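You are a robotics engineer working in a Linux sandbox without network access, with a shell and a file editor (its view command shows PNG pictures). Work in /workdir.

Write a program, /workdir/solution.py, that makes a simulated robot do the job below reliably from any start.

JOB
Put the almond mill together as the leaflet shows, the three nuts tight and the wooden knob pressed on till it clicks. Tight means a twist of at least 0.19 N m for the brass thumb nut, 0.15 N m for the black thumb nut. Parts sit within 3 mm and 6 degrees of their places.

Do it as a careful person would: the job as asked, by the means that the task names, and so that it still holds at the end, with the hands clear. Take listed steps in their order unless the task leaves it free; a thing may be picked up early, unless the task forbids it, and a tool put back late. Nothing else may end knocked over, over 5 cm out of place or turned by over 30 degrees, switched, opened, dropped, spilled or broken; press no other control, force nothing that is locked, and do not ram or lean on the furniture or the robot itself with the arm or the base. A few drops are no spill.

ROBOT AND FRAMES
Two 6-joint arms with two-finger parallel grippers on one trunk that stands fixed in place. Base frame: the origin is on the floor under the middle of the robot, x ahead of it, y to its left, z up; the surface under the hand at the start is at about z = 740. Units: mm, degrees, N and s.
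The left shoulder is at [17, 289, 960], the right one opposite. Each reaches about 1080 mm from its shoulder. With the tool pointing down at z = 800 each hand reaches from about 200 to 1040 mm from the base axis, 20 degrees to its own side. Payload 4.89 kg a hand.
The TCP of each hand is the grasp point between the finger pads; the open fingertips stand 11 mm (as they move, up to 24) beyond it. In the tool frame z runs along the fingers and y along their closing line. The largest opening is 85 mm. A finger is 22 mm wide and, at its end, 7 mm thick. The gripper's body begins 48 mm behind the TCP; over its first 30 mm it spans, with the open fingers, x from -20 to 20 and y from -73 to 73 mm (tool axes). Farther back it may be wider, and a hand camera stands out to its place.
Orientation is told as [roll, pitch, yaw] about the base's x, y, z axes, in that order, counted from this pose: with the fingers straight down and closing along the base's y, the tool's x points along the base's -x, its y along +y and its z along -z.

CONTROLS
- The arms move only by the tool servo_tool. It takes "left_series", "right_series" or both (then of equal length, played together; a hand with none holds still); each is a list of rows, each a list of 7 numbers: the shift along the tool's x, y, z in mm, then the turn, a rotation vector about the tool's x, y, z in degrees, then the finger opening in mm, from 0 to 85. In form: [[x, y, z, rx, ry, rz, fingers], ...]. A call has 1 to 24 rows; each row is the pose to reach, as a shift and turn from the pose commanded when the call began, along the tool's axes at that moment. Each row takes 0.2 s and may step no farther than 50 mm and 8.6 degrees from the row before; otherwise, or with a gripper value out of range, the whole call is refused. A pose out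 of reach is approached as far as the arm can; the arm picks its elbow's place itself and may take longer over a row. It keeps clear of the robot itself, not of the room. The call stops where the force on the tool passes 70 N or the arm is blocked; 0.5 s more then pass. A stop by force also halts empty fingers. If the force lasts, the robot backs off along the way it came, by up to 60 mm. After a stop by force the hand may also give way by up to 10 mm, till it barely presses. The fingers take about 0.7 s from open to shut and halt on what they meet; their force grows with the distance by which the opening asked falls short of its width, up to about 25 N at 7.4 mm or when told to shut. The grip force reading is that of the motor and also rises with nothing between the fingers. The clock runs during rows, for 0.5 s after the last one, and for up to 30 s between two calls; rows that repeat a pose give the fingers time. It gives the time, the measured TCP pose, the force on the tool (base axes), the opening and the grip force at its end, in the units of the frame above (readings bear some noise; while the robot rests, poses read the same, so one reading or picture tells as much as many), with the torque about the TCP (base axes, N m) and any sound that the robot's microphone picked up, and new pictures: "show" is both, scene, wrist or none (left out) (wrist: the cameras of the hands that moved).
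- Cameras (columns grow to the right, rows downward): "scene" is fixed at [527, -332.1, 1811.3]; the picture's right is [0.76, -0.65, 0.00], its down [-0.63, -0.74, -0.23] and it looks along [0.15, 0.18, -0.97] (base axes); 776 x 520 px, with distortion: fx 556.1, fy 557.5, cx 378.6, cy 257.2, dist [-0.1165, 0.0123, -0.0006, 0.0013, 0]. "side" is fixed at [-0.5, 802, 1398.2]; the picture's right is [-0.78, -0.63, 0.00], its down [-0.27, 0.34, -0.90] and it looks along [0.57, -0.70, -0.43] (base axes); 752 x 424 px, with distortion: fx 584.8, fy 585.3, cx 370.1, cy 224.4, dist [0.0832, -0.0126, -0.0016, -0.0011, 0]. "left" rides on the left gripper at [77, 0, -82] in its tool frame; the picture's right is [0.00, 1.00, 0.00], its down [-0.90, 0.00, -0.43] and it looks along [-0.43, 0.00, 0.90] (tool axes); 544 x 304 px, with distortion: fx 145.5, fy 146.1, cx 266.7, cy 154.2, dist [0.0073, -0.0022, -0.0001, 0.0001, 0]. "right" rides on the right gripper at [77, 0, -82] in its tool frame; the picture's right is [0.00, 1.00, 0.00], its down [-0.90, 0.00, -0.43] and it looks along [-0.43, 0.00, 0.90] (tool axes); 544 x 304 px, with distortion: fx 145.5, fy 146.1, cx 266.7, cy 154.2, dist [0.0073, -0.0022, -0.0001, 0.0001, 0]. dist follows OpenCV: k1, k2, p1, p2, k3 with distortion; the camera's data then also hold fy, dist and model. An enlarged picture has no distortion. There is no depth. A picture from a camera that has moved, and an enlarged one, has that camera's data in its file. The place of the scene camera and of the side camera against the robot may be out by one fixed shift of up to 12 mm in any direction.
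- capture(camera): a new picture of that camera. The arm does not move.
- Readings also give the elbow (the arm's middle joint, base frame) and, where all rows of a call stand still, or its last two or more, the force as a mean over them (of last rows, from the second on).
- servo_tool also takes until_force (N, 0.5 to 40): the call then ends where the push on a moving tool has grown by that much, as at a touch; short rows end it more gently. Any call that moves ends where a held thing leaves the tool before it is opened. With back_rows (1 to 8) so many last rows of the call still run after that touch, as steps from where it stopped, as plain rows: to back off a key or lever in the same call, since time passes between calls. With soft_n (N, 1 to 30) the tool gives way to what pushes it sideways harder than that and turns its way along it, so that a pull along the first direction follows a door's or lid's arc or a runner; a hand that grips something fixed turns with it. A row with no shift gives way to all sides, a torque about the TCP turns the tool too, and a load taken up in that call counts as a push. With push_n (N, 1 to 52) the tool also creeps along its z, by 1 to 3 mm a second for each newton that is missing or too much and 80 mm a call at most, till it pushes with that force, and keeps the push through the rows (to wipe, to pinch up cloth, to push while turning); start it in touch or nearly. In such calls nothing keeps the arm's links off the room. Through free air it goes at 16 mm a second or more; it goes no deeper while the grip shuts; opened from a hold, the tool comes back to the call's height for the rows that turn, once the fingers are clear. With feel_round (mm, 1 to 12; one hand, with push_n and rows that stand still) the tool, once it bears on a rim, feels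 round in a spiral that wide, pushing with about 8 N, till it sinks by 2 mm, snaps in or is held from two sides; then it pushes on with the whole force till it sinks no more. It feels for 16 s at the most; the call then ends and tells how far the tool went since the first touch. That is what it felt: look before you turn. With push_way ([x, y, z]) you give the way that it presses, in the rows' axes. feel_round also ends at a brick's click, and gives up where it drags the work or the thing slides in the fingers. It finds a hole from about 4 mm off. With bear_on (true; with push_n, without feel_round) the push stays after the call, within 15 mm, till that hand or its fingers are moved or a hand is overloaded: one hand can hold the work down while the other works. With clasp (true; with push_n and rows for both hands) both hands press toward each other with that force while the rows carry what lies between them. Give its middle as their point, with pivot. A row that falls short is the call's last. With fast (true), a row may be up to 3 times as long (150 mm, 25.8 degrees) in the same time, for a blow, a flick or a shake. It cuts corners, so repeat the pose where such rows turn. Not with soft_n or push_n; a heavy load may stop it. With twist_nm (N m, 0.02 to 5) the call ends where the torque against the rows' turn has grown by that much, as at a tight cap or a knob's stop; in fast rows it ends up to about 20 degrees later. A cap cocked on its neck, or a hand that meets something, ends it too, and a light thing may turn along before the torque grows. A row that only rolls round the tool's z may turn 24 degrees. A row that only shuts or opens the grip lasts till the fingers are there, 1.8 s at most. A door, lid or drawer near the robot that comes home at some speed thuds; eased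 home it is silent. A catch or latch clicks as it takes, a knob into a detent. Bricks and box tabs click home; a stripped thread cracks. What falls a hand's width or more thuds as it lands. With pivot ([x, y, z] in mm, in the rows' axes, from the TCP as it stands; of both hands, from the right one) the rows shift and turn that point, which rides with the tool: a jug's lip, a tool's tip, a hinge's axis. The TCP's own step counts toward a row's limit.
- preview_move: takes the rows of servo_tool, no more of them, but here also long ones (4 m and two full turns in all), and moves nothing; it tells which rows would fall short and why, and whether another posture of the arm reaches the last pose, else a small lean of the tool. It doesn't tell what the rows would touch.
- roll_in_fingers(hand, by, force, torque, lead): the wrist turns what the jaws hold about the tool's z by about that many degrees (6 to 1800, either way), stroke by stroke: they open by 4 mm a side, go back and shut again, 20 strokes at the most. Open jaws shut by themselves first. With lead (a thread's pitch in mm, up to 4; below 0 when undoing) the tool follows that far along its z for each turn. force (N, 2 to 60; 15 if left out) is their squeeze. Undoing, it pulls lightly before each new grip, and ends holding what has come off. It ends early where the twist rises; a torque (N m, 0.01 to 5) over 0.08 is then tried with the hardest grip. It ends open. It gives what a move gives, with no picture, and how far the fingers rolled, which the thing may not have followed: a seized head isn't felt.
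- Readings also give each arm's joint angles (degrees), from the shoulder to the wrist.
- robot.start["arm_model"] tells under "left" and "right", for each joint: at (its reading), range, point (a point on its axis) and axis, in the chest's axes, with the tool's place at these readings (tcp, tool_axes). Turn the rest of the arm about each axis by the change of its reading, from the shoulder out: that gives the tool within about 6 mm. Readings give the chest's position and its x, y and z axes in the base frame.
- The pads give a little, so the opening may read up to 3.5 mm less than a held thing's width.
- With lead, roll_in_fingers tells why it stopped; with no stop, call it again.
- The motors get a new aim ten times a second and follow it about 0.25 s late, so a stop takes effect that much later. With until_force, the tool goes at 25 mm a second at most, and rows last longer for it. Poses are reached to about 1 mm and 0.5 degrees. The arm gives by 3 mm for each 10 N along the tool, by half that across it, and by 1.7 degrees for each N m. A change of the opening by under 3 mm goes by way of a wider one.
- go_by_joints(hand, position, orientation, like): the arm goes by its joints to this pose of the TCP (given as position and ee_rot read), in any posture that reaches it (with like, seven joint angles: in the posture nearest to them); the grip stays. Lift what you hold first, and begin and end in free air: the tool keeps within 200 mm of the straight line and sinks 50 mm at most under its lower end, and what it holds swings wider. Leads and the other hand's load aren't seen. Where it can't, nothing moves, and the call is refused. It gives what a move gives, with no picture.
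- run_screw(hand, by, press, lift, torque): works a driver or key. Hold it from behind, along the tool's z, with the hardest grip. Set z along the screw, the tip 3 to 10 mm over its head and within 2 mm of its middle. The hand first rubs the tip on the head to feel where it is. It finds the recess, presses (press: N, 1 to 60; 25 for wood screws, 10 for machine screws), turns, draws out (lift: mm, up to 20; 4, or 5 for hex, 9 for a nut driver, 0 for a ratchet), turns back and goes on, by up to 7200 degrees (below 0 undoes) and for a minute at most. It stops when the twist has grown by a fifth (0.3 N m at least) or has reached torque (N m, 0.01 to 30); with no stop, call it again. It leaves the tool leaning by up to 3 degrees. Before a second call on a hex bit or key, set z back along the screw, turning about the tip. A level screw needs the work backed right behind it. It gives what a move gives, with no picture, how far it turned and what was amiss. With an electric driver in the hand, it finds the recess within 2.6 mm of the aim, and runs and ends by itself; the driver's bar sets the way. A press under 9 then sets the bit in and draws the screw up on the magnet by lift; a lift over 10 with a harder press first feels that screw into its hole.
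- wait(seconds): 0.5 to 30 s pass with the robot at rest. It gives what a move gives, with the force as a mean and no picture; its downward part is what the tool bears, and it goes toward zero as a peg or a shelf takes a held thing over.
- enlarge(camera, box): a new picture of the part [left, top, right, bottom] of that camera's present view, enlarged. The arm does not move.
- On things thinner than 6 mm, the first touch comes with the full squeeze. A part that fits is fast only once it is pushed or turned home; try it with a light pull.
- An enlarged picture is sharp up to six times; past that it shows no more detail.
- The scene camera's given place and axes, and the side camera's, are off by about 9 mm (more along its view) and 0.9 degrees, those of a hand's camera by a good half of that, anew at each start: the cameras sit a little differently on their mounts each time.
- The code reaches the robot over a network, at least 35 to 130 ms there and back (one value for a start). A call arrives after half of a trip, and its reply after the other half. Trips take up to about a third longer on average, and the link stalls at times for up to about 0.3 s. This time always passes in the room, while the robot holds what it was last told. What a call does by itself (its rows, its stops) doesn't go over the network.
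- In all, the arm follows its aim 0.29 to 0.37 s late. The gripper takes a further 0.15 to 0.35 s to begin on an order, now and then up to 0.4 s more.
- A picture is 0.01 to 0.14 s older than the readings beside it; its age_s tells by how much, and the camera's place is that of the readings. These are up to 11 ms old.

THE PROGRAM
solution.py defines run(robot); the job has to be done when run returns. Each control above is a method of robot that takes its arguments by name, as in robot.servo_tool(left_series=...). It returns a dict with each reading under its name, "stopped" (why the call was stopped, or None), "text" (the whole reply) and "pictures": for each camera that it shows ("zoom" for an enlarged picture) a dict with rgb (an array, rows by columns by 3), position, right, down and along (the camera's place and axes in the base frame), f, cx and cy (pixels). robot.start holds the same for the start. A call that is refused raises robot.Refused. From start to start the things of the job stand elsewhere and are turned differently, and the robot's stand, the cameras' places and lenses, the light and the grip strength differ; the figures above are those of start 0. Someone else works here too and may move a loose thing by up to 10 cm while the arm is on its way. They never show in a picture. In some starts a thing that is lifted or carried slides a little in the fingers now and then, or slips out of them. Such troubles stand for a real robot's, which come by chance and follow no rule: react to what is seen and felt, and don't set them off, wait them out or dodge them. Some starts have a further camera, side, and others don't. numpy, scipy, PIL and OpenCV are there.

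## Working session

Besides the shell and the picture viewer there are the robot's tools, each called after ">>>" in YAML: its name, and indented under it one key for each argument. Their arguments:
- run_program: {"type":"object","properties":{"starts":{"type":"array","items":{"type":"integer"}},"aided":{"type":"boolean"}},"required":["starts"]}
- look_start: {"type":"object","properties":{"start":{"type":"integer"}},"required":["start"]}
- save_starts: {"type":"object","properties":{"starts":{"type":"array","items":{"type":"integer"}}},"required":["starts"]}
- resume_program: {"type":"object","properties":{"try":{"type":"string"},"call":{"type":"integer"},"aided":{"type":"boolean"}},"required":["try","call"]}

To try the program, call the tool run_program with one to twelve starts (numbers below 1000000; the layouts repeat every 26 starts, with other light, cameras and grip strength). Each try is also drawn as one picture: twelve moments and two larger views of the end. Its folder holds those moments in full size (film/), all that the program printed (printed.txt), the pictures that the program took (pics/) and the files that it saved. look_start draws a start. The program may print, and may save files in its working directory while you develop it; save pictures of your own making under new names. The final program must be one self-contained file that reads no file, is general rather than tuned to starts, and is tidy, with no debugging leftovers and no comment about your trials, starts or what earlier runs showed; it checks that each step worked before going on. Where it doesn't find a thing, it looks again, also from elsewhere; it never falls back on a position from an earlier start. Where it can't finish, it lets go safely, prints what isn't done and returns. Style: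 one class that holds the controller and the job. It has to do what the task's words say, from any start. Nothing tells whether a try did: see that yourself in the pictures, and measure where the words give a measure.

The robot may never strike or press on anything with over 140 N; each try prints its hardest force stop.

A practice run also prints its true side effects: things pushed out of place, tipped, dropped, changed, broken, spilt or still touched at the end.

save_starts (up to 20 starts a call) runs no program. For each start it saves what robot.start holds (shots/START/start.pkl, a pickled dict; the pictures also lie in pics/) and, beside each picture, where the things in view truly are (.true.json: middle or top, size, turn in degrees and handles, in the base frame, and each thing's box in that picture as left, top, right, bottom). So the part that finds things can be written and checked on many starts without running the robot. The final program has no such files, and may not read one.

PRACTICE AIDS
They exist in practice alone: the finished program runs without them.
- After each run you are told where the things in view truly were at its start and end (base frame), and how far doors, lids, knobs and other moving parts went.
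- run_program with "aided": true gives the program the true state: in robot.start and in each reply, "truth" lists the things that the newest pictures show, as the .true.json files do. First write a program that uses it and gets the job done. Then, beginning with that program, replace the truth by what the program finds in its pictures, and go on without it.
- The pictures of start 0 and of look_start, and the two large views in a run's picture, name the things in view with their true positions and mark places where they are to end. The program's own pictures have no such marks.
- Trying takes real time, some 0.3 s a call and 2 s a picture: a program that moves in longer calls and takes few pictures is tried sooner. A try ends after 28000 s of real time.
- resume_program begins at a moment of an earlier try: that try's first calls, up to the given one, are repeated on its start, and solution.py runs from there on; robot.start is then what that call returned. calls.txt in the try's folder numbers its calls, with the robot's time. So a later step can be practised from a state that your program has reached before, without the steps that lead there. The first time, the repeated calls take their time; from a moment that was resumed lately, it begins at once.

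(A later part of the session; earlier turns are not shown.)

```bash
cd /workdir/dev; cat src/c_vision.py src/d_survey.py
```

```text
# ---------------------------------------------------------------- pictures

RAY = np.cumsum(np.linspace(0.4, 6, 100))[:, None]


def make_view(picture, camera=None):
    """A picture with its camera's pose, its tones for edge finding and its field of edge directions."""
    if camera is None:
        camera = shift(*picture["position"])
        camera[:3, :3] = Rotation.from_matrix(np.c_[picture["right"], picture["down"], picture["along"]]).as_matrix()
    rgb = np.asarray(picture["rgb"], np.float32)
    tone = cv2.GaussianBlur(16 * np.sqrt(rgb + 12), (0, 0), 0.8)
    dx, dy = (cv2.Sobel(tone, -1, *order, scale=0.25) for order in ((1, 0), (0, 1)))
    energy = (dx * dx + dy * dy).sum(-1) + 1e-6
    field = np.dstack([(dx * dx - dy * dy).sum(-1), 2 * (dx * dy).sum(-1)])
    field /= (np.sqrt(energy) * (np.sqrt(energy) + 15))[..., None]
    return Rec(rgb=rgb, tone=tone, field=field, camera=camera, f=float(picture["f"]), covers=[],
               centre=np.array([picture["cx"], picture["cy"]], float), size=np.array(rgb.shape[1::-1]))


def project(view, points):
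    """Pixels of points that are given in the camera's frame."""
    return view.f * points[..., :2] / np.maximum(points[..., 2:], 1.0) + view.centre


def sample(image, pixels, border=cv2.BORDER_REPLICATE):
    flat = pixels.reshape(pixels.shape[0], -1, 2).astype(np.float32)
    got = cv2.remap(image, flat, None, cv2.INTER_LINEAR, borderMode=border)
    return got.reshape(pixels.shape[:-1] + image.shape[2:])


def hidden(view, points, covers):
    """Which points lie behind one of the covers, each a (shape, pose, margin)."""
    way = view.camera[:3, 3] - points
    rays = points + np.minimum(RAY, length(way) - 40)[..., None] * unit(way)
    behind = np.zeros(len(points), bool)
    for form, at, margin in covers:
        near = ~behind & (length(np.cross(apply(at, form.middle) - points, unit(way))) < form.radius + margin)
        if near.any():
            behind[near] = inside(form, apply(inv(at), rays[:, near]), margin).any(0)
    return behind


def edges_seen(view, kind, at, covers=()):
    """The samples of a part's edges that should show in the picture when it stands at this pose."""
    eye = apply(inv(at), view.camera[:3, 3])
    p, t, out = (np.vstack(v) for v in zip(kind.creases, *flanks(kind.form, eye, kind.step)))
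    keep = ~hidden(view, apply(at, p + 0.2 * out), [(kind.form, at, 0.0), *view.covers, *covers])
    keep &= length(np.cross(t, unit(eye - p))) > 0.25
    edges = Rec(points=p[keep], tangents=t[keep])
    pixels = edge_pixels(view, edges, at)[0]
    keep = np.all((pixels > 2) & (pixels < view.size - 3), axis=1)
    return Rec(points=edges.points[keep], tangents=edges.tangents[keep])


def edge_pixels(view, edges, at):
    """Pixels and directions of the edge samples, for one pose or a stack of them."""
    seen_at = inv(view.camera) @ at
    pixels = project(view, apply(seen_at, edges.points))
    return pixels, unit(project(view, apply(seen_at, edges.points + 0.1 * edges.tangents)) - pixels)


def scores(view, edges, poses, shifts, step):
    """How well the edges lie on the picture's, for each pose and each of the shifts (step mm apart)."""
    if len(edges.points) < 10:
        return np.zeros((len(poses), len(shifts)))
    middle = apply(poses[0], edges.points.mean(0))
    eye = inv(view.camera)
    blur = 0.5 * step * view.f / max(apply(eye, middle)[2], 30)
    field = cv2.GaussianBlur(view.field, (0, 0), max(blur, 0.5)) * max(1.0, blur / 2) ** 0.5
    few = slice(None, None, len(edges.points) // 300 + 1)
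    edges = Rec(points=edges.points[few], tangents=edges.tangents[few])
    rows = []
    for at in poses:
        tx, ty = edge_pixels(view, edges, at)[1].T
        pixels = project(view, apply(eye @ at, edges.points) + (shifts @ eye[:3, :3].T)[:, None])
        got = sample(field, pixels, cv2.BORDER_CONSTANT)
        rows.append((got[..., 0] @ (ty * ty - tx * tx) - got[..., 1] @ (2 * tx * ty)) / len(tx))
    return np.array(rows)


def search(view, edges, poses, shifts, step):
    """The best of the shifted poses, with its score."""
    score = scores(view, edges, poses, shifts, step)
    row, column = divmod(score.argmax(), len(shifts))
    return shift(*shifts[column]) @ poses[row], score.max()


def nearest_edges(view, pixels, along, reach):
    """For each sample, the offset along its normal of the likeliest edge within reach pixels, and its weight."""
    offsets = span(reach + 2, 0.5)
    line = pixels[:, None] + offsets[:, None] * (along[:, ::-1] * [-1, 1])[:, None]
    tone = sum(sample(view.tone, line + k * along[:, None]) for k in (-1.5, 0, 1.5)) / 3
    c = length(tone[:, 4:] - tone[:, :-4])
    before, here, after, offsets = c[:, :-2], c[:, 1:-1], c[:, 2:], offsets[3:-3]
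    peak = (here >= before) & (here > after) & (here > 3.5)
    best = np.arange(len(c)), (peak * here / (here + 25) * np.exp(-1.4 * (offsets / reach) ** 2)).argmax(1)
    fine = 0.25 * (before - after)[best] / np.minimum((before - 2 * here + after)[best], -1e-6)
    return offsets[best[1]] + np.clip(fine, -0.5, 0.5), (peak * here / (here + 12))[best]


def refine(view, edges, placed, sigma, reaches=(3, 2.5, 2, 2)):
    """Fits x, known to be zero within sigma, so that the edges at the pose placed(x) meet the picture's."""
    sigma = np.maximum(np.array(sigma, float), 1e-3)
    x = np.zeros(len(sigma))
    if len(edges.points) < 10:
        return Rec(x=x, pose=placed(x), support=0.0, count=0)
    for reach in reaches:
        pixels, along = edge_pixels(view, edges, placed(x))
        offset, weight = nearest_edges(view, pixels, along, reach)
        moved = edge_pixels(view, edges, np.array([placed(x + 0.01 * d) for d in np.eye(len(x))]))[0] - pixels
        slopes = (moved * along[:, ::-1] * [-1, 1]).sum(-1).T / 0.01
        step = np.zeros(len(x))
        for _ in range(8):
            w = 0.25 * weight / (1 + ((offset - slopes @ step) / (0.3 * reach)) ** 2) ** 2
            step = np.linalg.solve(slopes.T @ (w[:, None] * slopes) + np.diag(sigma ** -2),
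                                   slopes.T @ (w * offset) - x / sigma ** 2)
        x = x + step
    met = (weight > 0.3) & (abs(offset - slopes @ step) < 1.3)
    return Rec(x=x, pose=placed(x), support=met.mean(), count=len(met))


def match(view, edges, poses, shifts, step, moved, sigma):
    """Refines the few best of the shifted poses, as moved(pose, x) allows, and returns the fit with most support."""
    marks = np.vstack([edges.points[::len(edges.points) // 12 + 1], np.zeros(3)])
    starts = []
    for best in np.argsort(-scores(view, edges, poses, shifts, step), axis=None)[:300]:
        row, column = divmod(best, len(shifts))
        at = shift(*shifts[column]) @ poses[row]
        if len(starts) < 6 and all(length(apply(at - other, marks)).max() > 2 * step for other in starts):
            starts.append(at)
    return max((refine(view, edges, partial(moved, at), sigma) for at in starts), key=lambda fit: fit.support)


def on_plane(at, x):
    return nudged(at, [*x[:3], 0, 0, x[3]])


def in_space(at, x):
    return at @ twist(x)


def level_shifts(reach, step):
    return lattice(span(reach, step), span(reach, step), [0])


# ---------------------------------------------------------------- the bench from above

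MAP_GRAIN = 0.8
MAP_LO, MAP_HI = np.array([250.0, -800.0]), np.array([1350.0, 560.0])
STRAIGHT_DOWN = pose(yaw=-90, roll=180)


def make_map(views, level):
    """Joins views from one place into one that looks straight down on the plane z = level."""
    def lens(f, centre):
        return np.array([[f, 0, centre[0]], [0, f, centre[1]], [0, 0, 1]])

    eye = views[0].camera[:3, 3]
    f, centre = (eye[2] - level) / MAP_GRAIN, (MAP_HI - eye[:2])[::-1] / MAP_GRAIN
    size = tuple(int(n) for n in (MAP_HI - MAP_LO)[::-1] / MAP_GRAIN)
    rgb, known = np.zeros((*size[::-1], 3), np.float32), np.zeros(size[::-1], bool)
    columns, rows = np.meshgrid(*map(np.arange, size), sparse=True)
    for view in views:
        warp = lens(view.f, view.centre) @ (inv(view.camera) @ STRAIGHT_DOWN)[:3, :3] @ np.linalg.inv(lens(f, centre))
        tile = cv2.warpPerspective(np.dstack([view.rgb, np.ones_like(view.rgb[..., 0])]), warp, size,
                                   flags=cv2.INTER_LINEAR | cv2.WARP_INVERSE_MAP)
        covered = (tile[..., 3] > 0.999) & (warp[2, 0] * columns + warp[2, 1] * rows + warp[2, 2] > 0)
        rgb[covered], known = tile[covered, :3], known | covered
    chart = make_view(dict(rgb=rgb, f=f, cx=centre[0], cy=centre[1]), shift(*eye) @ STRAIGHT_DOWN)
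    chart.level, chart.known = level, known
    return chart


def on_level(chart, pixels):
    """The points of the bench under these pixels of a map."""
    offsets = (np.asarray(pixels, float) - chart.centre) * MAP_GRAIN
    return apply(chart.camera, np.insert(offsets, 2, chart.f * MAP_GRAIN, axis=-1))


def outline(view, points):
    """The corners of the convex outline of these points in the view."""
    return cv2.convexHull(project(view, apply(inv(view.camera), points)).astype(np.float32))[:, 0]


def fill(image, corners, value, rim=0):
    corners = np.rint(np.clip(corners, -9000, 9000)).astype(np.int32)
    cv2.fillConvexPoly(image, corners, value)
    if rim:
        cv2.polylines(image, [corners], True, value, int(2 * rim))
    return image


def crop(view, lo, hi):
    lo = np.clip(lo, 0, view.size - 2).astype(int)
    hi = np.clip(hi, lo + 2, view.size).astype(int)
    cut = {name: image[lo[1]:hi[1], lo[0]:hi[0]] for name, image in vars(view).items()
           if isinstance(image, np.ndarray) and image.shape[:2] == view.rgb.shape[:2]}
    return Rec(**{**vars(view), **cut, "centre": view.centre - lo, "size": hi - lo})


def mark_wood(chart):
    """Gives the map each pixel's tint against the wood near it, the bench's outline, and `marks`:
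    1 where something lies on the bench, -1 on bare wood, 0 elsewhere."""
    def spread(image):
        small = cv2.GaussianBlur(cv2.resize(image, None, fx=0.1, fy=0.1, interpolation=cv2.INTER_AREA), (0, 0), 4)
        return cv2.resize(small, tuple(int(n) for n in chart.size))

    red, green, blue = np.moveaxis(np.log(cv2.GaussianBlur(chart.rgb, (0, 0), 1.2) + 6), -1, 0)
    tint = np.dstack([red - green, blue - green, green])
    wood = (abs(tint - [0.2, -0.3, 5]) < [0.17, 0.17, 0.7]).all(-1)
    usual = np.median(tint[wood][::50], axis=0) if wood.any() else np.zeros(3, np.float32)
    weight = (abs(tint - usual) < [0.06, 0.07, 0.4]).all(-1).astype(np.float32)
    chart.tint = tint - (spread(tint * weight[..., None]) + 0.02 * usual) / (spread(weight)[..., None] + 0.02)
    wood = (length(chart.tint[..., :2]) < 0.065) & (abs(chart.tint[..., 2] + 0.1) < 0.4)
    wood = cv2.morphologyEx(wood.astype(np.uint8), cv2.MORPH_OPEN, np.ones((5, 5)))
    borders = cv2.findContours(wood, cv2.RETR_EXTERNAL, cv2.CHAIN_APPROX_SIMPLE)[0]
    largest = max(borders, key=cv2.contourArea, default=np.zeros((3, 1, 2), np.int32))
    chart.bench = cv2.convexHull(largest)[:, 0]
    on_bench = fill(np.zeros_like(wood), chart.bench, 1) & chart.known
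    chart.marks = cv2.erode(on_bench, np.ones((13, 13))) * (1 - 2 * wood.astype(np.float32))


def wall_pose(chart, heading):
    """The pose, with x pointing into it, of the wall that bounds the bench on the side toward heading."""
    def side(angle):
        along = apply(spin(-angle), corners)
        far = along[:, 0].max()
        return np.ptp(along[along[:, 0] > far - 4, 1]) - abs(angle - heading), angle, far

    corners = on_level(chart, chart.bench)
    _, angle, far = max(side(angle) for angle in heading + span(5, 0.25))
    return spin(angle) @ shift(far, 0, chart.level)


def blobs(chart):
    """The outlines of what lies on the bench and is not yet accounted for, the largest first."""
    marked = cv2.morphologyEx((chart.marks > 0).astype(np.uint8), cv2.MORPH_OPEN, np.ones((5, 5)))
    borders = cv2.findContours(marked, cv2.RETR_EXTERNAL, cv2.CHAIN_APPROX_SIMPLE)[0]
    return sorted((b[:, 0] for b in borders if cv2.contourArea(b) * MAP_GRAIN ** 2 > 140),
                  key=cv2.contourArea, reverse=True)


def best_cover(chart, kind, at):
    """Shifts the part to where its outline holds most marks and has most wood round it. Returns worth and pose."""
    corners = outline(chart, apply(at, kind.form.skin)) / 3
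    corner = np.floor(corners.min(0)) - 4
    blank = np.zeros((np.ceil(corners.max(0) - corner).astype(int) + 4)[::-1], np.float32)
    inner = fill(blank.copy(), corners - corner, 1)
    ring = fill(blank, corners - corner, 1, 3) - inner
    pad = np.array(inner.shape) // 2
    marks = np.pad(cv2.blur(chart.marks, (3, 3))[::3, ::3], np.c_[pad + 1, pad + 1])
    _, worth, _, where = cv2.minMaxLoc(cv2.matchTemplate(marks, inner / inner.sum() - ring / ring.sum() / 2, cv2.TM_CCORR))
    right, down = 3 * MAP_GRAIN * (where - corner - pad[::-1] - 1) * (1 - kind.form.middle[2] / (chart.f * MAP_GRAIN))
    return worth, shift(-down, -right) @ at


def turned(kind, at, angle):
    """The pose turned on the bench about the part's middle."""
    middle = apply(at, kind.form.middle)
    return shift(*middle) @ spin(angle) @ shift(*-middle) @ at


def stands(at):
    return abs(at[2, 2]) > 0.97


def looks_round(kind, at):
    return kind.turns is None and stands(at)


def end_for_end(kind, at):
    """The pose in which the part covers the same ground the other way round."""
    if kind.grip_x is None and kind is not BODY and stands(at):
        return at @ pose(2 * kind.form.middle, pitch=180)
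    return turned(kind, at, 180)


def lay_on(chart, kind, at, turn, covers=()):
    """The pose near this one at which the part's edges meet the map's best, and their score."""
    corners = outline(chart, apply(at, kind.form.skin))
    view = crop(chart, corners.min(0) - 25, corners.max(0) + 25)
    turn_step = np.degrees(1.0 / kind.form.radius)
    for reach, turn, step in ((9, turn, 1.5), (1.5, min(turn, 2 * turn_step), 0.5)):
        poses = [turned(kind, at, angle) for angle in span(turn, turn_step * step)]
        edges = edges_seen(view, kind, at, [(form, at @ seat, 1.0) for form, seat in covers])
        at, score = search(view, edges, poses, level_shifts(reach, step), step)
    return at, score


def colour_miss(kind, tint):
    return length((kind.tints - tint[..., None, :]) / [0.16, 0.2, 0.7]).min(-1)


def recognise(chart, blob, kind, covers):
    """The likeliest pose of a part of this kind among the marks of the blob, with its worth."""
    view = crop(chart, blob.min(0) - 20, blob.max(0) + 20)
    view.marks = np.where(cv2.drawContours(np.zeros(view.marks.shape), [blob - np.rint(chart.centre - view.centre).astype(int)],
                                           0, 1, -1), 1, np.minimum(view.marks, 0)).astype(np.float32)
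    best = Rec(worth=0.0)
    like = ((colour_miss(kind, view.tint[::3, ::3]) < 1) & (view.marks[::3, ::3] > 0)).sum() * (3 * MAP_GRAIN) ** 2
    if like < 0.12 * np.prod(np.sort(kind.form.hi - kind.form.lo)[:2]):
        return best
    for rest in kind.rests:
        if best.worth > SURE_WORTH and rest[2, 2] > -0.99:
            continue
        middle = shift(*on_level(chart, blob.mean(0)) - apply(rest, kind.form.middle) * [1, 1, 0]) @ rest
        whole = 15 if looks_round(kind, rest) else (kind.turns if stands(rest) else 360)
        guesses = [best_cover(view, kind, turned(kind, middle, angle)) for angle in np.arange(0, whole, 15 if whole <= 90 else 10)]
        guesses.sort(key=lambda guess: -guess[0])
        for cover, at in guesses[:6 if whole == 90 else 3]:
            if cover < max(0.7, guesses[0][0] - 0.2):
                break
            at, score = lay_on(chart, kind, at, 0 if whole == 15 else 7, covers)
            within = fill(np.zeros(view.marks.shape), outline(view, apply(at, kind.form.skin)), 1) > 0
            miss = colour_miss(kind, np.median(view.tint[within], axis=0)) if within.any() else 9
            worth = score + 0.3 * (cover - 1.2) - 0.12 * miss ** 2 - 0.04 * (rest is not kind.rests[0])
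            if worth > best.worth:
                best = Rec(kind=kind, pose=at, worth=worth, score=score, cover=cover, miss=miss)
    return best


def strike_out(chart, form, at, rim=4.0):
    """Takes the marks of a known shape off the map."""
    area = np.zeros(chart.marks.shape, np.uint8)
    for solid in form.solids:
        points = apply(at, skin(solid, 8))
        points = points[points[:, 2] < chart.camera[2, 3] - 20]
        if len(points):
            fill(area, outline(chart, points), 1, rim / MAP_GRAIN)
    chart.marks[(area > 0) & (chart.marks > 0)] = 0


def strangers(chart):
    """A box and its pose for each thing on the map that is not accounted for. A large one may be a leaflet."""
    for blob in blobs(chart):
        area = cv2.drawContours(np.zeros(chart.marks.shape, np.uint8), [blob], 0, 1, -1) > 0
        if length(np.median(chart.tint[area], axis=0)[:2]) > 0.13:
            middle, sides, angle = cv2.minAreaRect(on_level(chart, blob)[:, :2].astype(np.float32))
            x, y = np.array(sides) / 2
            height = 270 if min(sides) > 100 else 45 if min(sides) < 45 else 60
            yield box(-x, x, -y, y, 0, height), pose((*middle, chart.level), angle)


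def find_leaflet(chart):
    at = pose((900, -130, chart.level))
    corners = outline(chart, lattice((600, 1300), (-550, 300), [chart.level]))
    view = crop(chart, corners.min(0), corners.max(0))
    for _ in range(3):
        at = best_cover(view, LEAFLET, at)[1]
    return lay_on(chart, LEAFLET, at, 6)[0]


SURE_WORTH, LEAST_WORTH = 0.42, 0.2


def find_parts(chart, wanted, built):
    """Finds parts of the wanted kinds on the map, the surest first. `built` lists what the body carries."""
    found, wanted, tried = [], list(wanted), {}
    while wanted:
        sightings = []
        for blob, kind in product(blobs(chart), {id(kind): kind for kind in wanted}.values()):
            key = blob.tobytes(), kind.name
            if key not in tried:
                tried[key] = recognise(chart, blob, kind, built if kind is BODY else ())
            sightings.append(tried[key])
        sightings = [s for s in sightings if s.worth > LEAST_WORTH]
        if not sightings:
            break
        new = [max(sightings, key=lambda s: s.worth + s.kind.form.radius / 400)]
        if new[0].kind is BLOCK and any(kind is SPINDLE for kind in wanted):
            holes = [new[0].pose @ shift(x, 0, 5) for x in BLOCK_HOLES]
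            at, score = max((lay_on(chart, SPINDLE, at, 0, [(BLOCK.form, inv(at) @ new[0].pose)]) for at in holes),
                            key=lambda fit: fit[1])
            if score > 0.16:
                new.append(Rec(kind=SPINDLE, pose=at, worth=score))
        for sighting in new:
            for form, seat in [(sighting.kind.form, shift()), *(built if sighting.kind is BODY else ())]:
                strike_out(chart, form, sighting.pose @ seat)
            wanted.pop([kind is sighting.kind for kind in wanted].index(True))
        found += new
    return found
```

```bash
cd /workdir/dev; sed -n 1,300p src/e_ctrl.py
```

```text
# ---------------------------------------------------------------- the job

ROW_SHIFT, ROW_TURN, ROW_ROLL, ROWS_A_CALL = 45.0, 8.0, 23.5, 20
TABLE_HEIGHT = 740.0
MOST_TILT = 61.0
UP = np.array([0.0, 0.0, 1.0])
PITCH, STROKE = 1.0, 320.0
BRASS_TORQUE, BLACK_TORQUE = 0.27, 0.23
TILE = 0.357
LOOKOUTS = [(600, -220), (600, 130), (880, -420), (850, 220)]
ATTEMPTS = 5


class Trouble(Exception):
    """A step did not go as it should."""


def make_thing(kind, at, margin=3.0):
    """Something in the room. `seat` is its pose on the mill body and `stage` the step that put it there,
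    `held` its pose in a hand, and `sighted` its pose by the scene camera while no hand's camera has seen it.
    It is `cramped` if only a makeshift grip can get it away from where it lies."""
    return Rec(kind=kind, pose=at, margin=margin, seat=None, stage=None, held=None, gripped=None, sighted=None,
               cramped=False)


def among(thing, things):
    return any(thing is t for t in things)


def fixture(solids, at, margin):
    return make_thing(Rec(name="fixture", form=shape(solids, grain=500)), at, margin)


def slimness(solid):
    """The further margin without which a thin pin could pass unseen between the points that cover a hand."""
    return max(0.0, 5.7 - max(solid.hi[:2] - solid.lo[:2]) / 2)


def skew_of(kind, grip):
    """By how much the pads turn a long part as they shut on it in this grip."""
    return 0.0 if kind.grip_x is None else wrap(bearing(grip[:3, 1]) - 90, 180)


def release_opening(width):
    return min(FULL_OPENING, width + 6.5)


def crowding(gaps):
    """What it costs to come this near to things; infinite where they would be touched."""
    return np.inf if gaps.min() < 0 else np.sum(np.clip(1 - gaps / 12, 0, 1) ** 2)


def cheapest(choices, cost, complaint):
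    least, choice = min(((cost(c), c) for c in choices), key=lambda pair: pair[0], default=(np.inf, None))
    if least == np.inf:
        raise Trouble(complaint)
    return choice


class MillJob:
    """Controls both arms and does the leaflet's steps."""

    def __init__(self, robot):
        self.robot = robot
        self.readings = dict(robot.start)
        self.lens = {name: Rec(f=p["f"], centre=np.array([p["cx"], p["cy"]]), size=np.array(p["rgb"].shape[1::-1]))
                     for name, p in robot.start["pictures"].items()}
        self.base = {hand: np.add(robot.start["chest position"], robot.start["arm_model"][hand]["point"][0])
                     for hand in SIDES}
        self.opening = dict.fromkeys(SIDES, FULL_OPENING)
        self.mount = dict.fromkeys(SIDES, CAMERA_MOUNT)
        self.load = dict.fromkeys(SIDES)
        self.free_force = dict.fromkeys(SIDES)
        self.exits = {hand: [] for hand in SIDES}
        self.calibrated = []
        self.heard = ""
        self.table = fixture([box(-500, 2500, -2000, 2000, -500, 0)], shift(z=TABLE_HEIGHT), 0.3)
        self.front_edge = None
        self.room, self.strangers, self.things = [], [], []
        self.scene_errors, self.misses = [], []
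        self.body = None
        self.stage = 0
        self.placing, self.track = [], []

    # ------------------------------------------------------------ readings and plain moves

    def call(self, control, **arguments):
        reply = getattr(self.robot, control)(**arguments)
        self.readings.update(reply)
        self.heard += reply["text"].partition("heard")[2].partition("\n")[0]
        for hand, thing in self.load.items():
            if thing:
                thing.pose = self.tool(hand) @ thing.held
        return reply

    def tool(self, hand):
        roll, pitch, yaw = self.readings[hand + "_ee_rot"]
        return pose(self.readings[hand + "_position"], yaw, pitch, roll) @ DOWN

    def width(self, hand):
        return self.readings[hand + "_width"]

    def force(self, hand):
        return np.array(self.readings[hand + "_contact_force"], float)

    def table_height(self):
        return self.table.pose[2, 3]

    def posture(self, hand, tools):
        return arm_posture(SIDES[hand], self.base[hand], np.array(tools))

    def play(self, hand, poses, **options):
        """Moves the tool through the poses, a row each, and returns the last reply."""
        for first in range(0, len(poses), ROWS_A_CALL):
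            part_way = poses[first:first + ROWS_A_CALL]
            rows = [[*untwist(inv(self.tool(hand)) @ p).tolist(), self.opening[hand]] for p in part_way]
            reply = self.call("servo_tool", **{hand + "_series": rows}, **options)
            self.check_load(hand)
            if reply["stopped"] or options:
                break
            if length(untwist(inv(self.tool(hand)) @ part_way[-1])) > 12:
                raise Trouble(f"the {hand} arm fell short")
        if reply["stopped"] and not options:
            raise Trouble(f"the {hand} arm was stopped: {reply['stopped']}")
        return reply

    def check_load(self, hand):
        thing = self.load[hand]
        if thing and self.width(hand) < 0.45 * thing.gripped:
            self.load[hand] = thing.held = None
            raise Trouble(f"the {thing.kind.name} left the fingers")

    def between(self, hand, corners, step=ROW_SHIFT):
        """Poses along straight lines through the corners, spinning the way that the last joint allows."""
        arm = self.posture(hand, corners)
        states = []
        for corner, about in zip(corners, arm.heading + arm.roll):
            z = corner[:3, 2]
            lean = unit(np.cross([0, 0, -1], z)) * np.degrees(np.arccos(np.clip(-z[2], -1, 1)))
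            turn = bearing((inv(twist([0, 0, 0, *lean])) @ corner @ DOWN)[:3, 0])
            states.append(np.r_[corner[:3, 3], lean, about + wrap(turn - about)])
        poses = []
        for a, b in zip(states, states[1:]):
            d = b - a
            n = int(max(length(d[:3]) / step, (length(d[3:6]) + abs(d[6])) / ROW_TURN)) + 1
            poses += [twist(s) @ spin(s[6]) @ DOWN for s in a + np.arange(1, n + 1)[:, None] / n * d]
        return poses

    def line(self, hand, goal, step=ROW_SHIFT, **options):
        return self.play(hand, self.between(hand, [self.tool(hand), goal], step), **options)

    def touch(self, hand, goal, force=5.0, step=10.0):
        """Goes straight toward the goal and tells whether something was met on the way."""
        return bool(self.line(hand, goal, step, until_force=force)["stopped"])

    def roll(self, hand, angle, feed=0.0, **options):
        """Turns the tool about its own axis, moving it along that by feed mm."""
        n = int(abs(angle) / ROW_ROLL) + 1
        rows = [[0, 0, float(feed * k / n), 0, 0, float(angle * k / n), self.opening[hand]] for k in range(1, n + 1)]
        return self.call("servo_tool", **{hand + "_series": rows}, **options)

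    def set_fingers(self, hand, opening):
        self.opening[hand] = float(opening)
        self.call("servo_tool", **{hand + "_series": [[0, 0, 0, 0, 0, 0, float(opening)]]})

    # ------------------------------------------------------------ keeping clear

    def gaps(self, hand, tools, opening, load=None, ignore=(), beside=None, care=1.0):
        """The room left to each solid nearby and to the joints' ends, over all these tool poses.

        `beside` is the other hand's pose. Left out, that hand counts as parked unless it holds something.
        """
        tools = np.array(tools)
        arm = self.posture(hand, tools)
        if arm.room.min() < 0:
            return arm.room
        own = gripper(round(opening)).skin
        if load:
            own = np.vstack([own, apply(load.held, load.kind.form.skin)])
        points = np.vstack([apply(tools, own).reshape(-1, 3), arm.balls.reshape(-1, 3)])
        radii = np.r_[np.zeros(len(tools) * len(own)), np.tile(arm.radii, len(tools))]
        other = self.other(hand)
        if beside is None:
            beside = self.tool(other) if self.load[other] else self.rest(other)
        other_arm = self.posture(other, [beside])
        found = [*arm.room, np.min(cdist(points[-radii.nonzero()[0].size:], other_arm.balls[0])
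                                   - radii[radii > 0, None] - other_arm.radii) - 10]
        other_hand = make_thing(Rec(form=gripper(round(self.width(other)))), beside, 1.0)
        lo, hi = (points - radii[:, None]).min(0), (points + radii[:, None]).max(0)
        for thing in [self.table, other_hand, *self.room, *self.strangers, *self.things]:
            form = thing.kind.form
            middle = apply(thing.pose, form.middle)
            reach = form.radius + thing.margin + 20
            if thing is load or among(thing, ignore) or length(np.clip(middle, lo, hi) - middle) > reach:
                continue
            near = cdist(middle[None], points)[0] - radii < reach
            if near.any():
                local = apply(inv(thing.pose), points[near])
                hollow = np.max([-gap(hole, local) for hole in form.holes[:1]], axis=0, initial=-np.inf)
                found += [np.min(np.maximum(gap(solid, local), hollow) - radii[near]) - care * thing.margin - slimness(solid)
                          for solid in form.solids]
        return np.array(found)

    @staticmethod
    def other(hand):
        return "left" if hand == "right" else "right"

    def travel(self, hand, goal, opening=None):
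        """Goes to the goal by the lowest and shortest of some ways that keeps clear of everything."""
        start, load = self.tool(hand), self.load[hand]
        openings = {self.width(hand), self.width(hand) if opening is None else opening}

        def room(poses):
            return min(self.gaps(hand, poses, w, load, beside=self.tool(self.other(hand))).min() for w in openings)

        def on_the_way(share, height, pull):
            corner = (start if share < 0.5 else goal).copy()
            corner[:3, 3] += (share - round(share)) * (goal - start)[:3, 3]
            corner[2, 3] = height
            corner[:2, 3] += np.multiply(pull, [np.clip((corner[0, 3] - 400) / 300, pull[0] > 0, 1), SIDES[hand]])
            return corner

        top = max(start[2, 3], goal[2, 3])
        ways = [[start, goal]]
        detours = product([(50, 90), (-100, 130), (0, 200)], (0, 90, 200), [0])
        for pull, rise, inset in [*sorted(product([(0, 0), (-160, 0)], (0, 40, 90, 160, 240), (0.25, 0)),
                                          key=lambda way: way[1]), *detours]:
            ways.append([start, on_the_way(inset, top + rise, pull), on_the_way(1 - inset, top + rise, pull), goal])
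        at_ends = min(room([start]), room([goal]))
        best = None, min(0.0, at_ends - 0.5)
        for way in ways:
            left = room(self.between(hand, way, 18.0))
            if left > best[1]:
                best = way, left
            if left > min(14.0, at_ends - 1):
                break
        if best[0] is None:
            raise Trouble(f"no clear way for the {hand} arm")
        if opening is not None:
            self.opening[hand] = float(opening)
        self.exits[hand] = []
        self.play(hand, self.between(hand, best[0]))
        self.exits[hand] = [self.tool(hand)[:3, 3]]

    @staticmethod
    def rest(hand):
        return pointing((270, 290 * SIDES[hand], 1060), 0)

    def park(self, hand):
        """Moves an empty hand out of the way."""
        if not self.load[hand] and length((self.tool(hand) - self.rest(hand))[:3, 3]) > 20:
            self.travel(hand, self.rest(hand))

    # ------------------------------------------------------------ close looks

    def look(self, hand, points, margin):
        """An enlarged view from the hand's camera of these points and margin mm round them."""
        lens, camera = self.lens[hand], self.tool(hand) @ self.mount[hand]
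        seen = apply(inv(camera), points)
        pixels = project(lens, seen)
        lo, hi = pixels.min(0), pixels.max(0)
        share = np.clip(np.max((hi - lo + 2 * margin * lens.f / max(seen[:, 2].mean(), 30)) / lens.size), 1 / 6, 1)
        half = share * lens.size / 2
        middle = np.clip((lo + hi) / 2, half, lens.size - half)
        reply = self.call("enlarge", camera=hand, box=[*(middle - half).tolist(), *(middle + half).tolist()])
        view = make_view(reply["pictures"]["zoom"], camera)
        view.covers = [(gripper(round(self.width(h))), self.tool(h), 1.5) for h in SIDES]
        return view

    def look_at(self, hand, thing, margin):
        return self.look(hand, apply(thing.pose, thing.kind.form.skin), margin)

    def edges(self, view, thing, at):
        covers = [(t.kind.form, t.pose, 0.6) for t in self.things if t is not thing]
        return edges_seen(view, thing.kind, at, covers)

    def fit_on_level(self, view, thing, reach, turn, at=None):
        """Where the thing is in the view, within reach mm and turn degrees of where it was thought to be."""
        at = thing.pose if at is None else at
        turn_step, step = np.degrees(1.0 / thing.kind.form.radius), max(1.0, reach / 16)
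        turns = [turned(thing.kind, at, angle) for angle in span(turn, turn_step * step)]
        at = search(view, self.edges(view, thing, at), turns, level_shifts(reach, step), step)[0]
        turns = [turned(thing.kind, at, angle) for angle in span(min(turn, 4 * turn_step), 0.6 * turn_step)]
        return match(view, self.edges(view, thing, at), turns, level_shifts(3, 0.6), 0.6, on_plane, [2, 2, 0.15, 3])

    def find_mill(self, hand):
        """Looks at the mill, as far as it is built and in sight, and follows it if it has shifted a little."""
        view = self.look(hand, np.vstack([apply(t.pose, t.kind.form.skin) for t in self.mill()]), 0)
        each = [(t.seat, self.edges(view, t, t.pose)) for t in self.mill()]
        edges = Rec(points=np.vstack([apply(seat, e.points) for seat, e in each]),
                    tangents=np.vstack([e.tangents @ seat[:3, :3].T for seat, e in each]))
        if len(edges.points) < 80:
            return
        fit = refine(view, edges, partial(on_plane, self.body.pose), [0.2, 0.2, 0, 0.1])
        turns = [self.body.pose @ spin(angle) for angle in span(4, 0.7)]
        wider = match(view, edges, turns, level_shifts(8, 0.8), 0.8, on_plane, [1, 1, 0, 1])
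        fit = wider if wider.support > fit.support + 0.06 else fit
        if fit.support < 0.4:
            raise Trouble("the mill is not where it was")
        self.move_body(fit.pose)
```

```bash
cd /workdir/dev; sed -n 300,520p src/e_ctrl.py; cat src/f_find.py
```

```text
        self.move_body(fit.pose)

    def move_body(self, at):
        for thing in self.mill():
            thing.pose = at @ thing.seat

    def views_round_body(self, hand):
        target = apply(self.body.pose, [0, 0, 60])
        heading = self.posture(hand, [pointing(target, 0)]).heading[0]
        for turn, least_tilt in ((-110, 0), (-30, 35), (35, 0), (110, 25)):
            for tilt, height in product(range(least_tilt, 50, 10), (175, 215)):
                spot = pointing(target, heading, tilt) @ spin(turn) @ shift(-35, 0, -height)
                if self.gaps(hand, [spot], FULL_OPENING).min() > 10:
                    self.travel(hand, spot, FULL_OPENING)
                    yield self.tool(hand), self.look_at(hand, self.body, 18)
                    break

    def calibrate(self, hand):
        """Finds how the hand's camera sits on its mount, and the body's pose, from views all round the body."""
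        def misses(x):
            at = nudged(self.body.pose, [*x[6:9], 0, 0, x[9]]) @ middle
            each = [untwist(inv(at) @ tool @ CAMERA_MOUNT @ twist(x[:6]) @ s @ middle) / [0.2, 0.2, 0.4, 0.2, 0.2, 0.1]
                    for tool, s in seen]
            return np.concatenate([*each, x[:6] / [5, 5, 8, 0.6, 0.6, 0.6], [(at[2, 3] - 60 - TABLE_HEIGHT) / 0.3]])

        views, middle = list(self.views_round_body(hand)), shift(z=60)
        for rough in (True, False, False):
            seen = []
            for tool, view in views:
                view.camera, at = tool @ self.mount[hand], self.body.pose
                if rough:
                    at = self.fit_on_level(view, self.body, 20, 3).pose
                    shifts = lattice(span(7.5, 1.5), span(7.5, 1.5), span(12, 1.5))
                    at = search(view, self.edges(view, self.body, at), [at], shifts, 1.5)[0]
                fit = refine(view, self.edges(view, self.body, at), partial(in_space, at), [5, 5, 8, 1, 1, 1], (6, 4, 2.5, 2, 2))
                if fit.support > 0.5:
                    seen.append((tool, inv(view.camera) @ fit.pose))
            if len(seen) < 3:
                raise Trouble(f"the {hand} camera does not see the body well")
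            found = least_squares(misses, np.zeros(10), loss="soft_l1", f_scale=2)
            self.mount[hand] = CAMERA_MOUNT @ twist(found.x[:6])
            self.move_body(nudged(self.body.pose, [*found.x[6:9], 0, 0, found.x[9]]))
        if np.sqrt(np.mean(found.fun ** 2)) > 3:
            raise Trouble(f"the {hand} camera's views of the body disagree")
        self.table.pose[2, 3] = self.body.pose[2, 3]
        self.calibrated.append(hand)

    # ------------------------------------------------------------ taking hold

    def grips(self, thing):
        """The ways to hold a thing as it lies, each as the tool's pose in the thing's frame."""
        kind, tip, long = thing.kind, finger_tip(thing.kind.width), thing.kind.grip_x is not None
        places, arounds = [kind.grip_x or 0], range(0, 360, 180 if long else 15)
        if thing.cramped and long:
            places += list(kind.form.middle[0] + span(0.15, 0.075) * (kind.form.hi - kind.form.lo)[0])
            arounds = lattice(arounds, span(30 * (kind.width < 40), 15)).sum(1)
        shifts = lattice(span(10, 1), [0], np.arange(-24, 16, 0.5))
        corners = shifts[:, None] + [[-11, 0, tip], [11, 0, tip]]
        found = []
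        for x, around, tilt in product(places, arounds, range(-165, 181, 15)):
            band = np.array([[x, 0, z] for z in np.linspace(*kind.band, 9)])
            grip = pointing(band.mean(0), around, tilt) @ shift(z=-tip)
            tool = thing.pose @ grip
            rides_up = long and around % 180 and abs(tilt) % 150 == 15
            if tool[2, 2] > -np.cos(np.radians(MOST_TILT)) or abs(tool[2, 1]) > 0.14 or rides_up:
                continue
            on_pad = apply(inv(grip), band) - shifts[:, None]
            inset = np.minimum(11 - abs(on_pad[..., 0]), np.minimum(tip - on_pad[..., 2], on_pad[..., 2] - tip + 37))
            cover = np.clip(inset + 0.5, 0, 3.5).mean(1) / 3.5 - 0.004 * length(shifts)
            cover[apply(tool, corners)[..., 2].min(1) < self.table_height() + 1.3] = 0
            if abs(tilt) <= 90:
                cover[apply(grip, corners)[..., 2].min(1) < kind.floor] = 0
            if cover.max() > 0.15:
                makeshift = thing.cramped * (abs(x - kind.form.middle[0]) / 30 + abs(skew_of(kind, grip)) / 10)
                found.append(Rec(at=grip @ shift(*shifts[cover.argmax()]),
                                 cost=np.degrees(np.arccos(min(-tool[2, 2], 1))) / 18 + 1 - cover.max() + makeshift))
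        return sorted(found, key=lambda g: g.cost)

    def hover_height(self, thing, tool):
        """How far to raise the tool from its grip for the fingers to be well above the thing."""
        top = apply(thing.pose, thing.kind.form.skin)[:, 2].max()
        return top + 30 - apply(tool, gripper(round(thing.kind.width)).skin)[:, 2].min()

    @staticmethod
    def open_for(thing, grip):
        """The opening with which the fingers come down round the thing."""
        return min(FULL_OPENING, thing.kind.width + (5 if thing.cramped else 12) + 0.9 * abs(skew_of(thing.kind, grip)))

    def pick_cost(self, hand, thing, grip, ignore=()):
        tool = thing.pose @ grip
        if self.posture(hand, [tool]).room.min() < 0:
            return np.inf
        stroke = [raised(tool, h) for h in np.linspace(0, self.hover_height(thing, tool), 3)]
        return crowding(self.gaps(hand, stroke, self.open_for(thing, grip), ignore=ignore, care=0.4 if thing.cramped else 1))

    def picking(self, thing, ignore=()):
        """The cost of some way to take the thing, infinite if there is none."""
        costs = (self.pick_cost(hand, thing, grip.at, ignore) for grip, hand in product(self.grips(thing), SIDES))
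        return next((cost for cost in costs if cost < np.inf), np.inf)

    def plan(self, thing, goals, place_cost, hands=SIDES):
        """The best hand, grip and goal among those with which the thing can be both taken and placed."""
        best, known = Rec(cost=np.inf), {}
        for grip, hand in product(self.grips(thing), hands):
            if grip.cost + 2.5 > best.cost:
                break
            rolls = self.posture(hand, [self.tool(hand), thing.pose @ grip.at, *(g @ grip.at for g in goals)]).roll
            taking = grip.cost + self.pick_cost(hand, thing, grip.at) + abs(rolls[1] - rolls[0]) / 300
            taking += length(thing.pose[:2, 3] - self.tool(hand)[:2, 3]) / 1500
            for goal, roll in zip(goals, rolls[2:]) if taking < best.cost else ():
                key = hand, *np.rint((goal @ grip.at)[:3] * [20, 20, 20, 0.5]).ravel()
                if key not in known:
                    known[key] = place_cost(hand, goal, grip.at)
                cost = taking + known[key] + abs(roll - rolls[1]) / 300
                if cost < best.cost:
                    best = Rec(cost=cost, hand=hand, grip=grip.at, goal=goal)
        return best if best.cost < np.inf else None

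    def lowering_cost(self, thing, lift, upright=False):
        """A place_cost for bringing the thing straight down from lift mm above its goal."""
        def cost(hand, goal, grip):
            tool = goal @ grip
            if tool[2, 2] > -np.cos(np.radians(3 if upright else MOST_TILT)):
                return np.inf
            if self.posture(hand, [tool]).room.min() < 0:
                return np.inf
            stroke = [raised(tool, h) for h in np.linspace(0, lift, int(lift / 30) + 2)]
            return crowding(self.gaps(hand, stroke, release_opening(thing.kind.width), ignore=[thing]))
        return cost

    def take(self, thing, plan):
        """Looks at the thing from just above, grips it and lifts it. False if it lies otherwise than planned for."""
        hand, kind = plan.hand, thing.kind
        self.park(self.other(hand))
        planned = thing.pose @ plan.grip
        height = self.hover_height(thing, planned)
        self.travel(hand, raised(planned, height), self.open_for(thing, plan.grip))
        self.find_loose(hand, thing)
        moved = abs(untwist(inv(planned) @ thing.pose @ plan.grip)).max()
        if moved > 9 or self.pick_cost(hand, thing, plan.grip) == np.inf:
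            return False
        tool, pivot = thing.pose @ plan.grip, shift(apply(plan.grip, [0, 0, finger_tip(kind.width)])[0])
        thing.pose = thing.pose @ pivot @ spin(skew_of(kind, plan.grip)) @ inv(pivot)
        self.close_on(hand, thing, tool, height * UP, kind.width)
        self.line(hand, raised(self.tool(hand), 35), 15)
        self.exits[hand] = []
        self.check_hold(hand)
        return True

    def close_on(self, hand, thing, tool, back, width):
        """Comes up to the tool pose from back, and shuts the fingers on the thing where it is this wide."""
        opening = self.opening[hand]
        self.line(hand, shift(*back - 25 * unit(back)) @ tool)
        met = self.touch(hand, tool, 8)
        if not met:
            self.set_fingers(hand, 0)
        if met or not -4.5 < self.width(hand) - width < 2.5:
            self.set_fingers(hand, opening)
            self.line(hand, shift(*back) @ tool)
            raise Trouble(f"the fingers did not get hold of the {thing.kind.name}")
        off = untwist(inv(self.tool(hand)) @ tool) * [1, 0, 1, 0, 1, 0]
        thing.held, thing.gripped, self.load[hand] = twist(off) @ inv(tool) @ thing.pose, width, thing

    def find_loose(self, hand, thing):
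        """Looks closely at where a loose part lies, and which way round."""
        kind, reach = thing.kind, 12 if thing.sighted is None else 17
        turn = 0 if looks_round(kind, thing.pose) else 45 if kind.turns == 90 and stands(thing.pose) else 8
        view = self.look_at(hand, thing, reach + 2)
        fit = self.fit_on_level(view, thing, reach, turn)
        if len(kind.rests) > 1 and kind is not COLLAR:
            other = self.fit_on_level(view, thing, reach, turn, end_for_end(kind, thing.pose))
            fit = other if other.support > fit.support + 0.06 else fit
        if fit.support < 0.4:
            if thing.sighted is not None:
                self.misses.append((kind, thing.sighted[:3, 3]))
            raise Trouble(f"the {kind.name} is not where it was")
        self.confirm(thing, fit.pose)

    def check_hold(self, hand):
        """Looks at how the load sits between the pads, and follows it if it has slid."""
        def in_pads(at, x):
            return tool @ twist([*x[:3], x[5], x[3], 0]) @ inv(tool) @ at @ spin(x[4])

        def slid(turns, sigma):
            tipped = [in_pads(thing.pose, [0, 0, 0, *t]) for t in turns]
            shifts = lattice(span(7, 0.7), [0], span(9, 0.7)) @ tool[:3, :3].T
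            return match(view, edges, tipped, shifts, 0.7, in_pads, [1.5, 0.2, 1.5, 3, skew, sigma])

        thing = self.load[hand]
        view, tool, long = self.look_at(hand, thing, 10), self.tool(hand), thing.kind.grip_x is not None
        edges, skew = self.edges(view, thing, thing.pose), 3 if thing.kind.turns == 90 else 1 if long else 0.2
        fit = refine(view, edges, partial(in_pads, thing.pose), [1, 0.1, 0.3, 0.7, skew, 0.1])
        wider = slid(lattice(span(14, 2), span(1.5 * long, 1.5), [0]), 0.2)
        if max(fit.support, wider.support) < 0.6:
            askew = slid(lattice(span(10, 2.5), [0], span(8, 2)), 2)
            wider = askew if askew.support > wider.support + 0.15 else wider
        self.log("  hold", thing.kind.name, untwist(inv(tool) @ fit.pose @ inv(thing.held)), round(fit.support, 2), untwist(inv(tool) @ wider.pose @ inv(thing.held)), round(wider.support, 2), self.true_hold(hand))  # DEV
        if wider.support > fit.support + (0.06 if long else 0.13):
            if length(untwist(inv(tool) @ wider.pose @ inv(thing.held))) > 3: self.say("  slid", thing.kind.name, self.n, untwist(inv(tool) @ wider.pose @ inv(thing.held)), round(fit.support, 2), round(wider.support, 2))  # DEV
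            fit = wider
        thing.pose, thing.held = fit.pose, inv(tool) @ fit.pose

    def let_go(self, hand, lift):
        thing, self.load[hand] = self.load[hand], None
        thing.held = None
        self.set_fingers(hand, release_opening(thing.gripped))
        if lift:
            self.line(hand, raised(self.tool(hand), lift), 30)

    # ------------------------------------------------------------ finding things

    def chart_bench(self, camera):
        """A map of the bench from the scene camera or a hand's, with the robot's arms struck out."""
        size, views = self.lens[camera].size, []
        eye = self.tool(camera) @ self.mount[camera] if camera in SIDES else None
        for corner in lattice(*(np.linspace(0, side * (1 - TILE), 3) for side in size)):
            reply = self.call("enlarge", camera=camera, box=[*corner.tolist(), *(corner + TILE * size).tolist()])
            views.append(make_view(reply["pictures"]["zoom"], eye))
        chart = make_map(views, self.table_height())
        mark_wood(chart)
        self.strike_arms(chart, 6)
        return chart

    def strike_arms(self, chart, rim):
        for hand in SIDES:
            strike_out(chart, gripper(round(self.width(hand))), self.tool(hand), rim)
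            arm = self.posture(hand, [self.tool(hand)])
            for ball, radius in zip(arm.balls[0], arm.radii):
                if ball[2] + 2 * radius < chart.camera[2, 3]:
                    strike_out(chart, Rec(solids=[cylinder(radius, -radius, radius)]), shift(*ball), rim)

    def missing(self):
        """The kinds of the kit whose place is not known."""
        kinds = list(KIT)
        for thing in self.things:
            kinds.pop([kind is thing.kind for kind in kinds].index(True))
        return kinds

    def on_bench(self, kind):
        return [t for t in self.things if t.kind is kind and t.seat is None]

    def mill(self):
        return [t for t in self.things if t.seat is not None]

    def corrected(self, form, at):
        """A pose by the scene camera, less what that camera has been off by at the places nearby."""
        if not self.scene_errors:
            return at
        places, errors = np.array(self.scene_errors).transpose(1, 0, 2)
        weights = 1 / (length(places - apply(at, form.middle)) ** 2 + 30 ** 2) ** 1.5
        return shift(*-np.average(errors, 0, weights)) @ at

    def sight(self, thing):
        """Takes the thing's pose as one that the scene camera gave."""
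        thing.sighted, thing.pose = thing.pose, self.corrected(thing.kind.form, thing.pose)
        return thing

    def confirm(self, thing, at):
        """Takes a thing's pose from a close look, and learns from it how far off the scene camera is there."""
        if thing.sighted is not None:
            seen, true = (apply(p, thing.kind.form.middle) for p in (thing.sighted, at))
            self.scene_errors.append((seen, (seen - true) * [1, 1, 0]))
        thing.pose, thing.sighted = at, None
        for other in [*self.room, *self.strangers, *self.things]:
            if other.sighted is not None:
                other.pose = self.corrected(other.kind.form, other.sighted)

    def survey(self):
        """Finds the room, the mill and every loose part with the scene camera."""
        for hand in SIDES:
            self.park(hand)
        chart = self.chart_bench("scene")
        if not self.room:
            walls = [fixture([box(0, 500, -2000, 2000, 0, 1500)], wall_pose(chart, heading), 12) for heading in (0, -90)]
            self.room = [self.sight(thing) for thing in [make_thing(LEAFLET, find_leaflet(chart), 10), *walls]]
            self.front_edge = wall_pose(chart, 180)
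        strike_out(chart, LEAFLET.form, self.room[0].sighted, 8)
        self.things = [t for t in self.mill() if t is self.body or t.stage < self.stage]
        carried = [(t.kind.form, t.seat) for t in self.things if t is not self.body] + self.placing
        found = find_parts(chart, self.missing() + [BODY] * bool(self.body), carried)
        doubtful = [s for s in found if any(s.kind is kind and length(s.pose[:3, 3] - place) < 6 for kind, place in self.misses)]
        self.things += [self.sight(make_thing(s.kind, s.pose)) for s in found if s.kind is not BODY and not among(s, doubtful)]
        sighted = next((s.pose for s in found if s.kind is BODY), None)
        if sighted is None and self.body:
            for thing in self.mill():
                strike_out(chart, thing.kind.form, thing.pose, 45)
        self.strike_arms(chart, 45)
        unknown = [*strangers(chart), *((box(*np.c_[s.kind.form.lo, s.kind.form.hi].ravel()), s.pose) for s in doubtful)]
        self.strangers = [self.sight(fixture([solid], at, 3)) for solid, at in unknown]
        self.say("survey", [k.name for k in self.missing()], [(t.pose[:2, 3].round(), t.kind.form.hi.round()) for t in self.strangers if t.pose[1, 3] < 330])  # DEV
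        self.locate_mill(sighted)

    def locate_mill(self, sighted):
        """Finds the body exactly, unless the scene camera shows it where it is known to be."""
        if self.body is None:
            self.body = self.search_for(BODY)[0] if sighted is None else make_thing(BODY, sighted)
            self.body.seat, self.body.margin = shift(), 0.7
            self.things = [self.body, *(t for t in self.things if t is not self.body)]
        elif sighted is not None:
            off = untwist(inv(self.body.pose) @ self.corrected(BODY.form, sighted))
            if length(off[:2]) < 4 and abs(wrap(off[5], 180)) < 2.5 and len(self.calibrated) == len(SIDES):
                return
        if sighted is not None:
            self.move_body(self.corrected(BODY.form, sighted))
        self.find_body()
        for hand in SIDES:
            if hand not in self.calibrated:
                self.calibrate(hand)
                self.park(hand)
        if sighted is not None:
            self.scene_errors = [(place, error) for place, error in self.scene_errors if length(place - sighted[:3, 3]) > 100]
            self.body.sighted = sighted
            self.confirm(self.body, self.body.pose)

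    def vantage(self, target, height):
        """A hand, and a pose clear of everything, from which its camera looks down on the target from this height."""
        def cost(choice):
            hand, tool = choice
            return (crowding(self.gaps(hand, [tool], FULL_OPENING) - 25) + length((tool - self.tool(hand))[:3, 3]) / 200
                    + length((tool @ CAMERA_MOUNT)[:2, 3] - target[:2]) / 50)

        choices = [(hand, pointing((target[0] - back, target[1], self.table_height() + height), yaw))
                   for hand in SIDES for back in (0, 60, 120, 200, 300) for yaw in (0, 180)]
        return cheapest(choices, cost, "no place to look from")

    def find_body(self):
        """Looks from well above at where the body stands, and which way round."""
        body, rough = self.body, self.body.pose
        hand, tool = self.vantage(rough[:3, 3], 320)
        self.travel(hand, tool, FULL_OPENING)
        view = self.look_at(hand, body, 50)
        fits = []
        for at in (rough, rough @ spin(180)):
            self.move_body(at)
            fits.append(self.fit_on_level(view, body, 45, 4))
        fit = fits[int(fits[1].support > fits[0].support + 0.04)]
        self.move_body(fit.pose)
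        if fit.support < 0.4:
            raise Trouble("the mill body is not where it was")
        if not self.scene_errors:
            body.sighted = rough
            self.confirm(body, fit.pose)
        if self.calibrated:
            self.travel(hand, raised(tool, -40))
            self.find_mill(hand)
        self.park(hand)

    def look_over(self, point):
        """Brings an empty hand to where its camera sees this point of the mill closely, and returns the hand."""
        def cost(choice):
            hand, turn, tool = choice
            return (crowding(self.gaps(hand, [tool], 40) - 10) + abs(turn) / 90 + length(tool[:3, 3] - point) / 40
                    + length((tool - self.tool(hand))[:3, 3]) / 400)

        front = bearing(self.body.pose[:3, 1])
        choices = [(hand, turn, pointing(point, front + turn, tilt) @ shift(z=-distance)) for hand in SIDES
                   for turn in (0, 40, -40, 180) for tilt in (0, 20) for distance in (65, 100, 150)]
        hand, _, tool = cheapest(choices, cost, "no place to look at the mill from")
        self.park(self.other(hand))
        self.travel(hand, tool, 40)
        self.find_mill(hand)
        return hand

    def left_on_mill(self, kind, seat, reach, back=UP):
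        """A part that was lost sight of and has come to rest on its seat or up to reach mm before it, or None."""
        self.placing = [(kind.form, seat)]
        if not among(kind, self.missing()):
            return None
        thing = make_thing(kind, self.body.pose @ seat, 1.0)
        stretch = np.vstack([apply(shift(*d * back) @ seat, kind.form.skin) for d in (0, reach)])
        hand = self.look_over(apply(self.body.pose, (stretch.min(0) + stretch.max(0)) / 2))
        view, fits = self.look(hand, apply(self.body.pose, stretch), 8), []
        turns = span(45, 6) if kind.turns == 90 else [0]
        shifts = np.vstack([level_shifts(1.4, 0.7) + d * self.body.pose[:3, :3] @ back for d in span(5, 0.7)])
        for depth in np.arange(0, reach + 5, 10):
            at = self.body.pose @ shift(*depth * back) @ seat
            fits.append(match(view, self.edges(view, thing, at), [at @ spin(a) for a in turns], shifts, 0.7,
                              in_space, [1, 1, 1, 3, 3, 2]))
        fit = max(fits, key=lambda f: f.support)
        self.say("  left on mill", kind.name, untwist(inv(thing.pose) @ fit.pose), round(fit.support, 2), fit.count)  # DEV
        if fit.support < 0.5:
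            return None
        thing.pose = fit.pose
        self.things.append(thing)
        return thing

    def search_for(self, kind):
        """Looks over the bench with the hands' cameras, from place after place, until a part of this kind shows."""
        for place in LOOKOUTS:
            hand, tool = self.vantage(np.array(place), 360)
            self.park(self.other(hand))
            self.travel(hand, tool, FULL_OPENING)
            chart = self.chart_bench(hand)
            for thing in [self.room[0], *self.things]:
                strike_out(chart, thing.kind.form, thing.pose, 8)
            for sighting in find_parts(chart, self.missing(), []):
                self.things.append(make_thing(sighting.kind, sighting.pose))
                middle = apply(sighting.pose, sighting.kind.form.middle)
                self.strangers = [t for t in self.strangers if gap(t.kind.form.solids[0], apply(inv(t.pose), middle)) > 10]
            if self.on_bench(kind):
                return self.on_bench(kind)
        raise Trouble(f"no {kind.name} is in sight")
```

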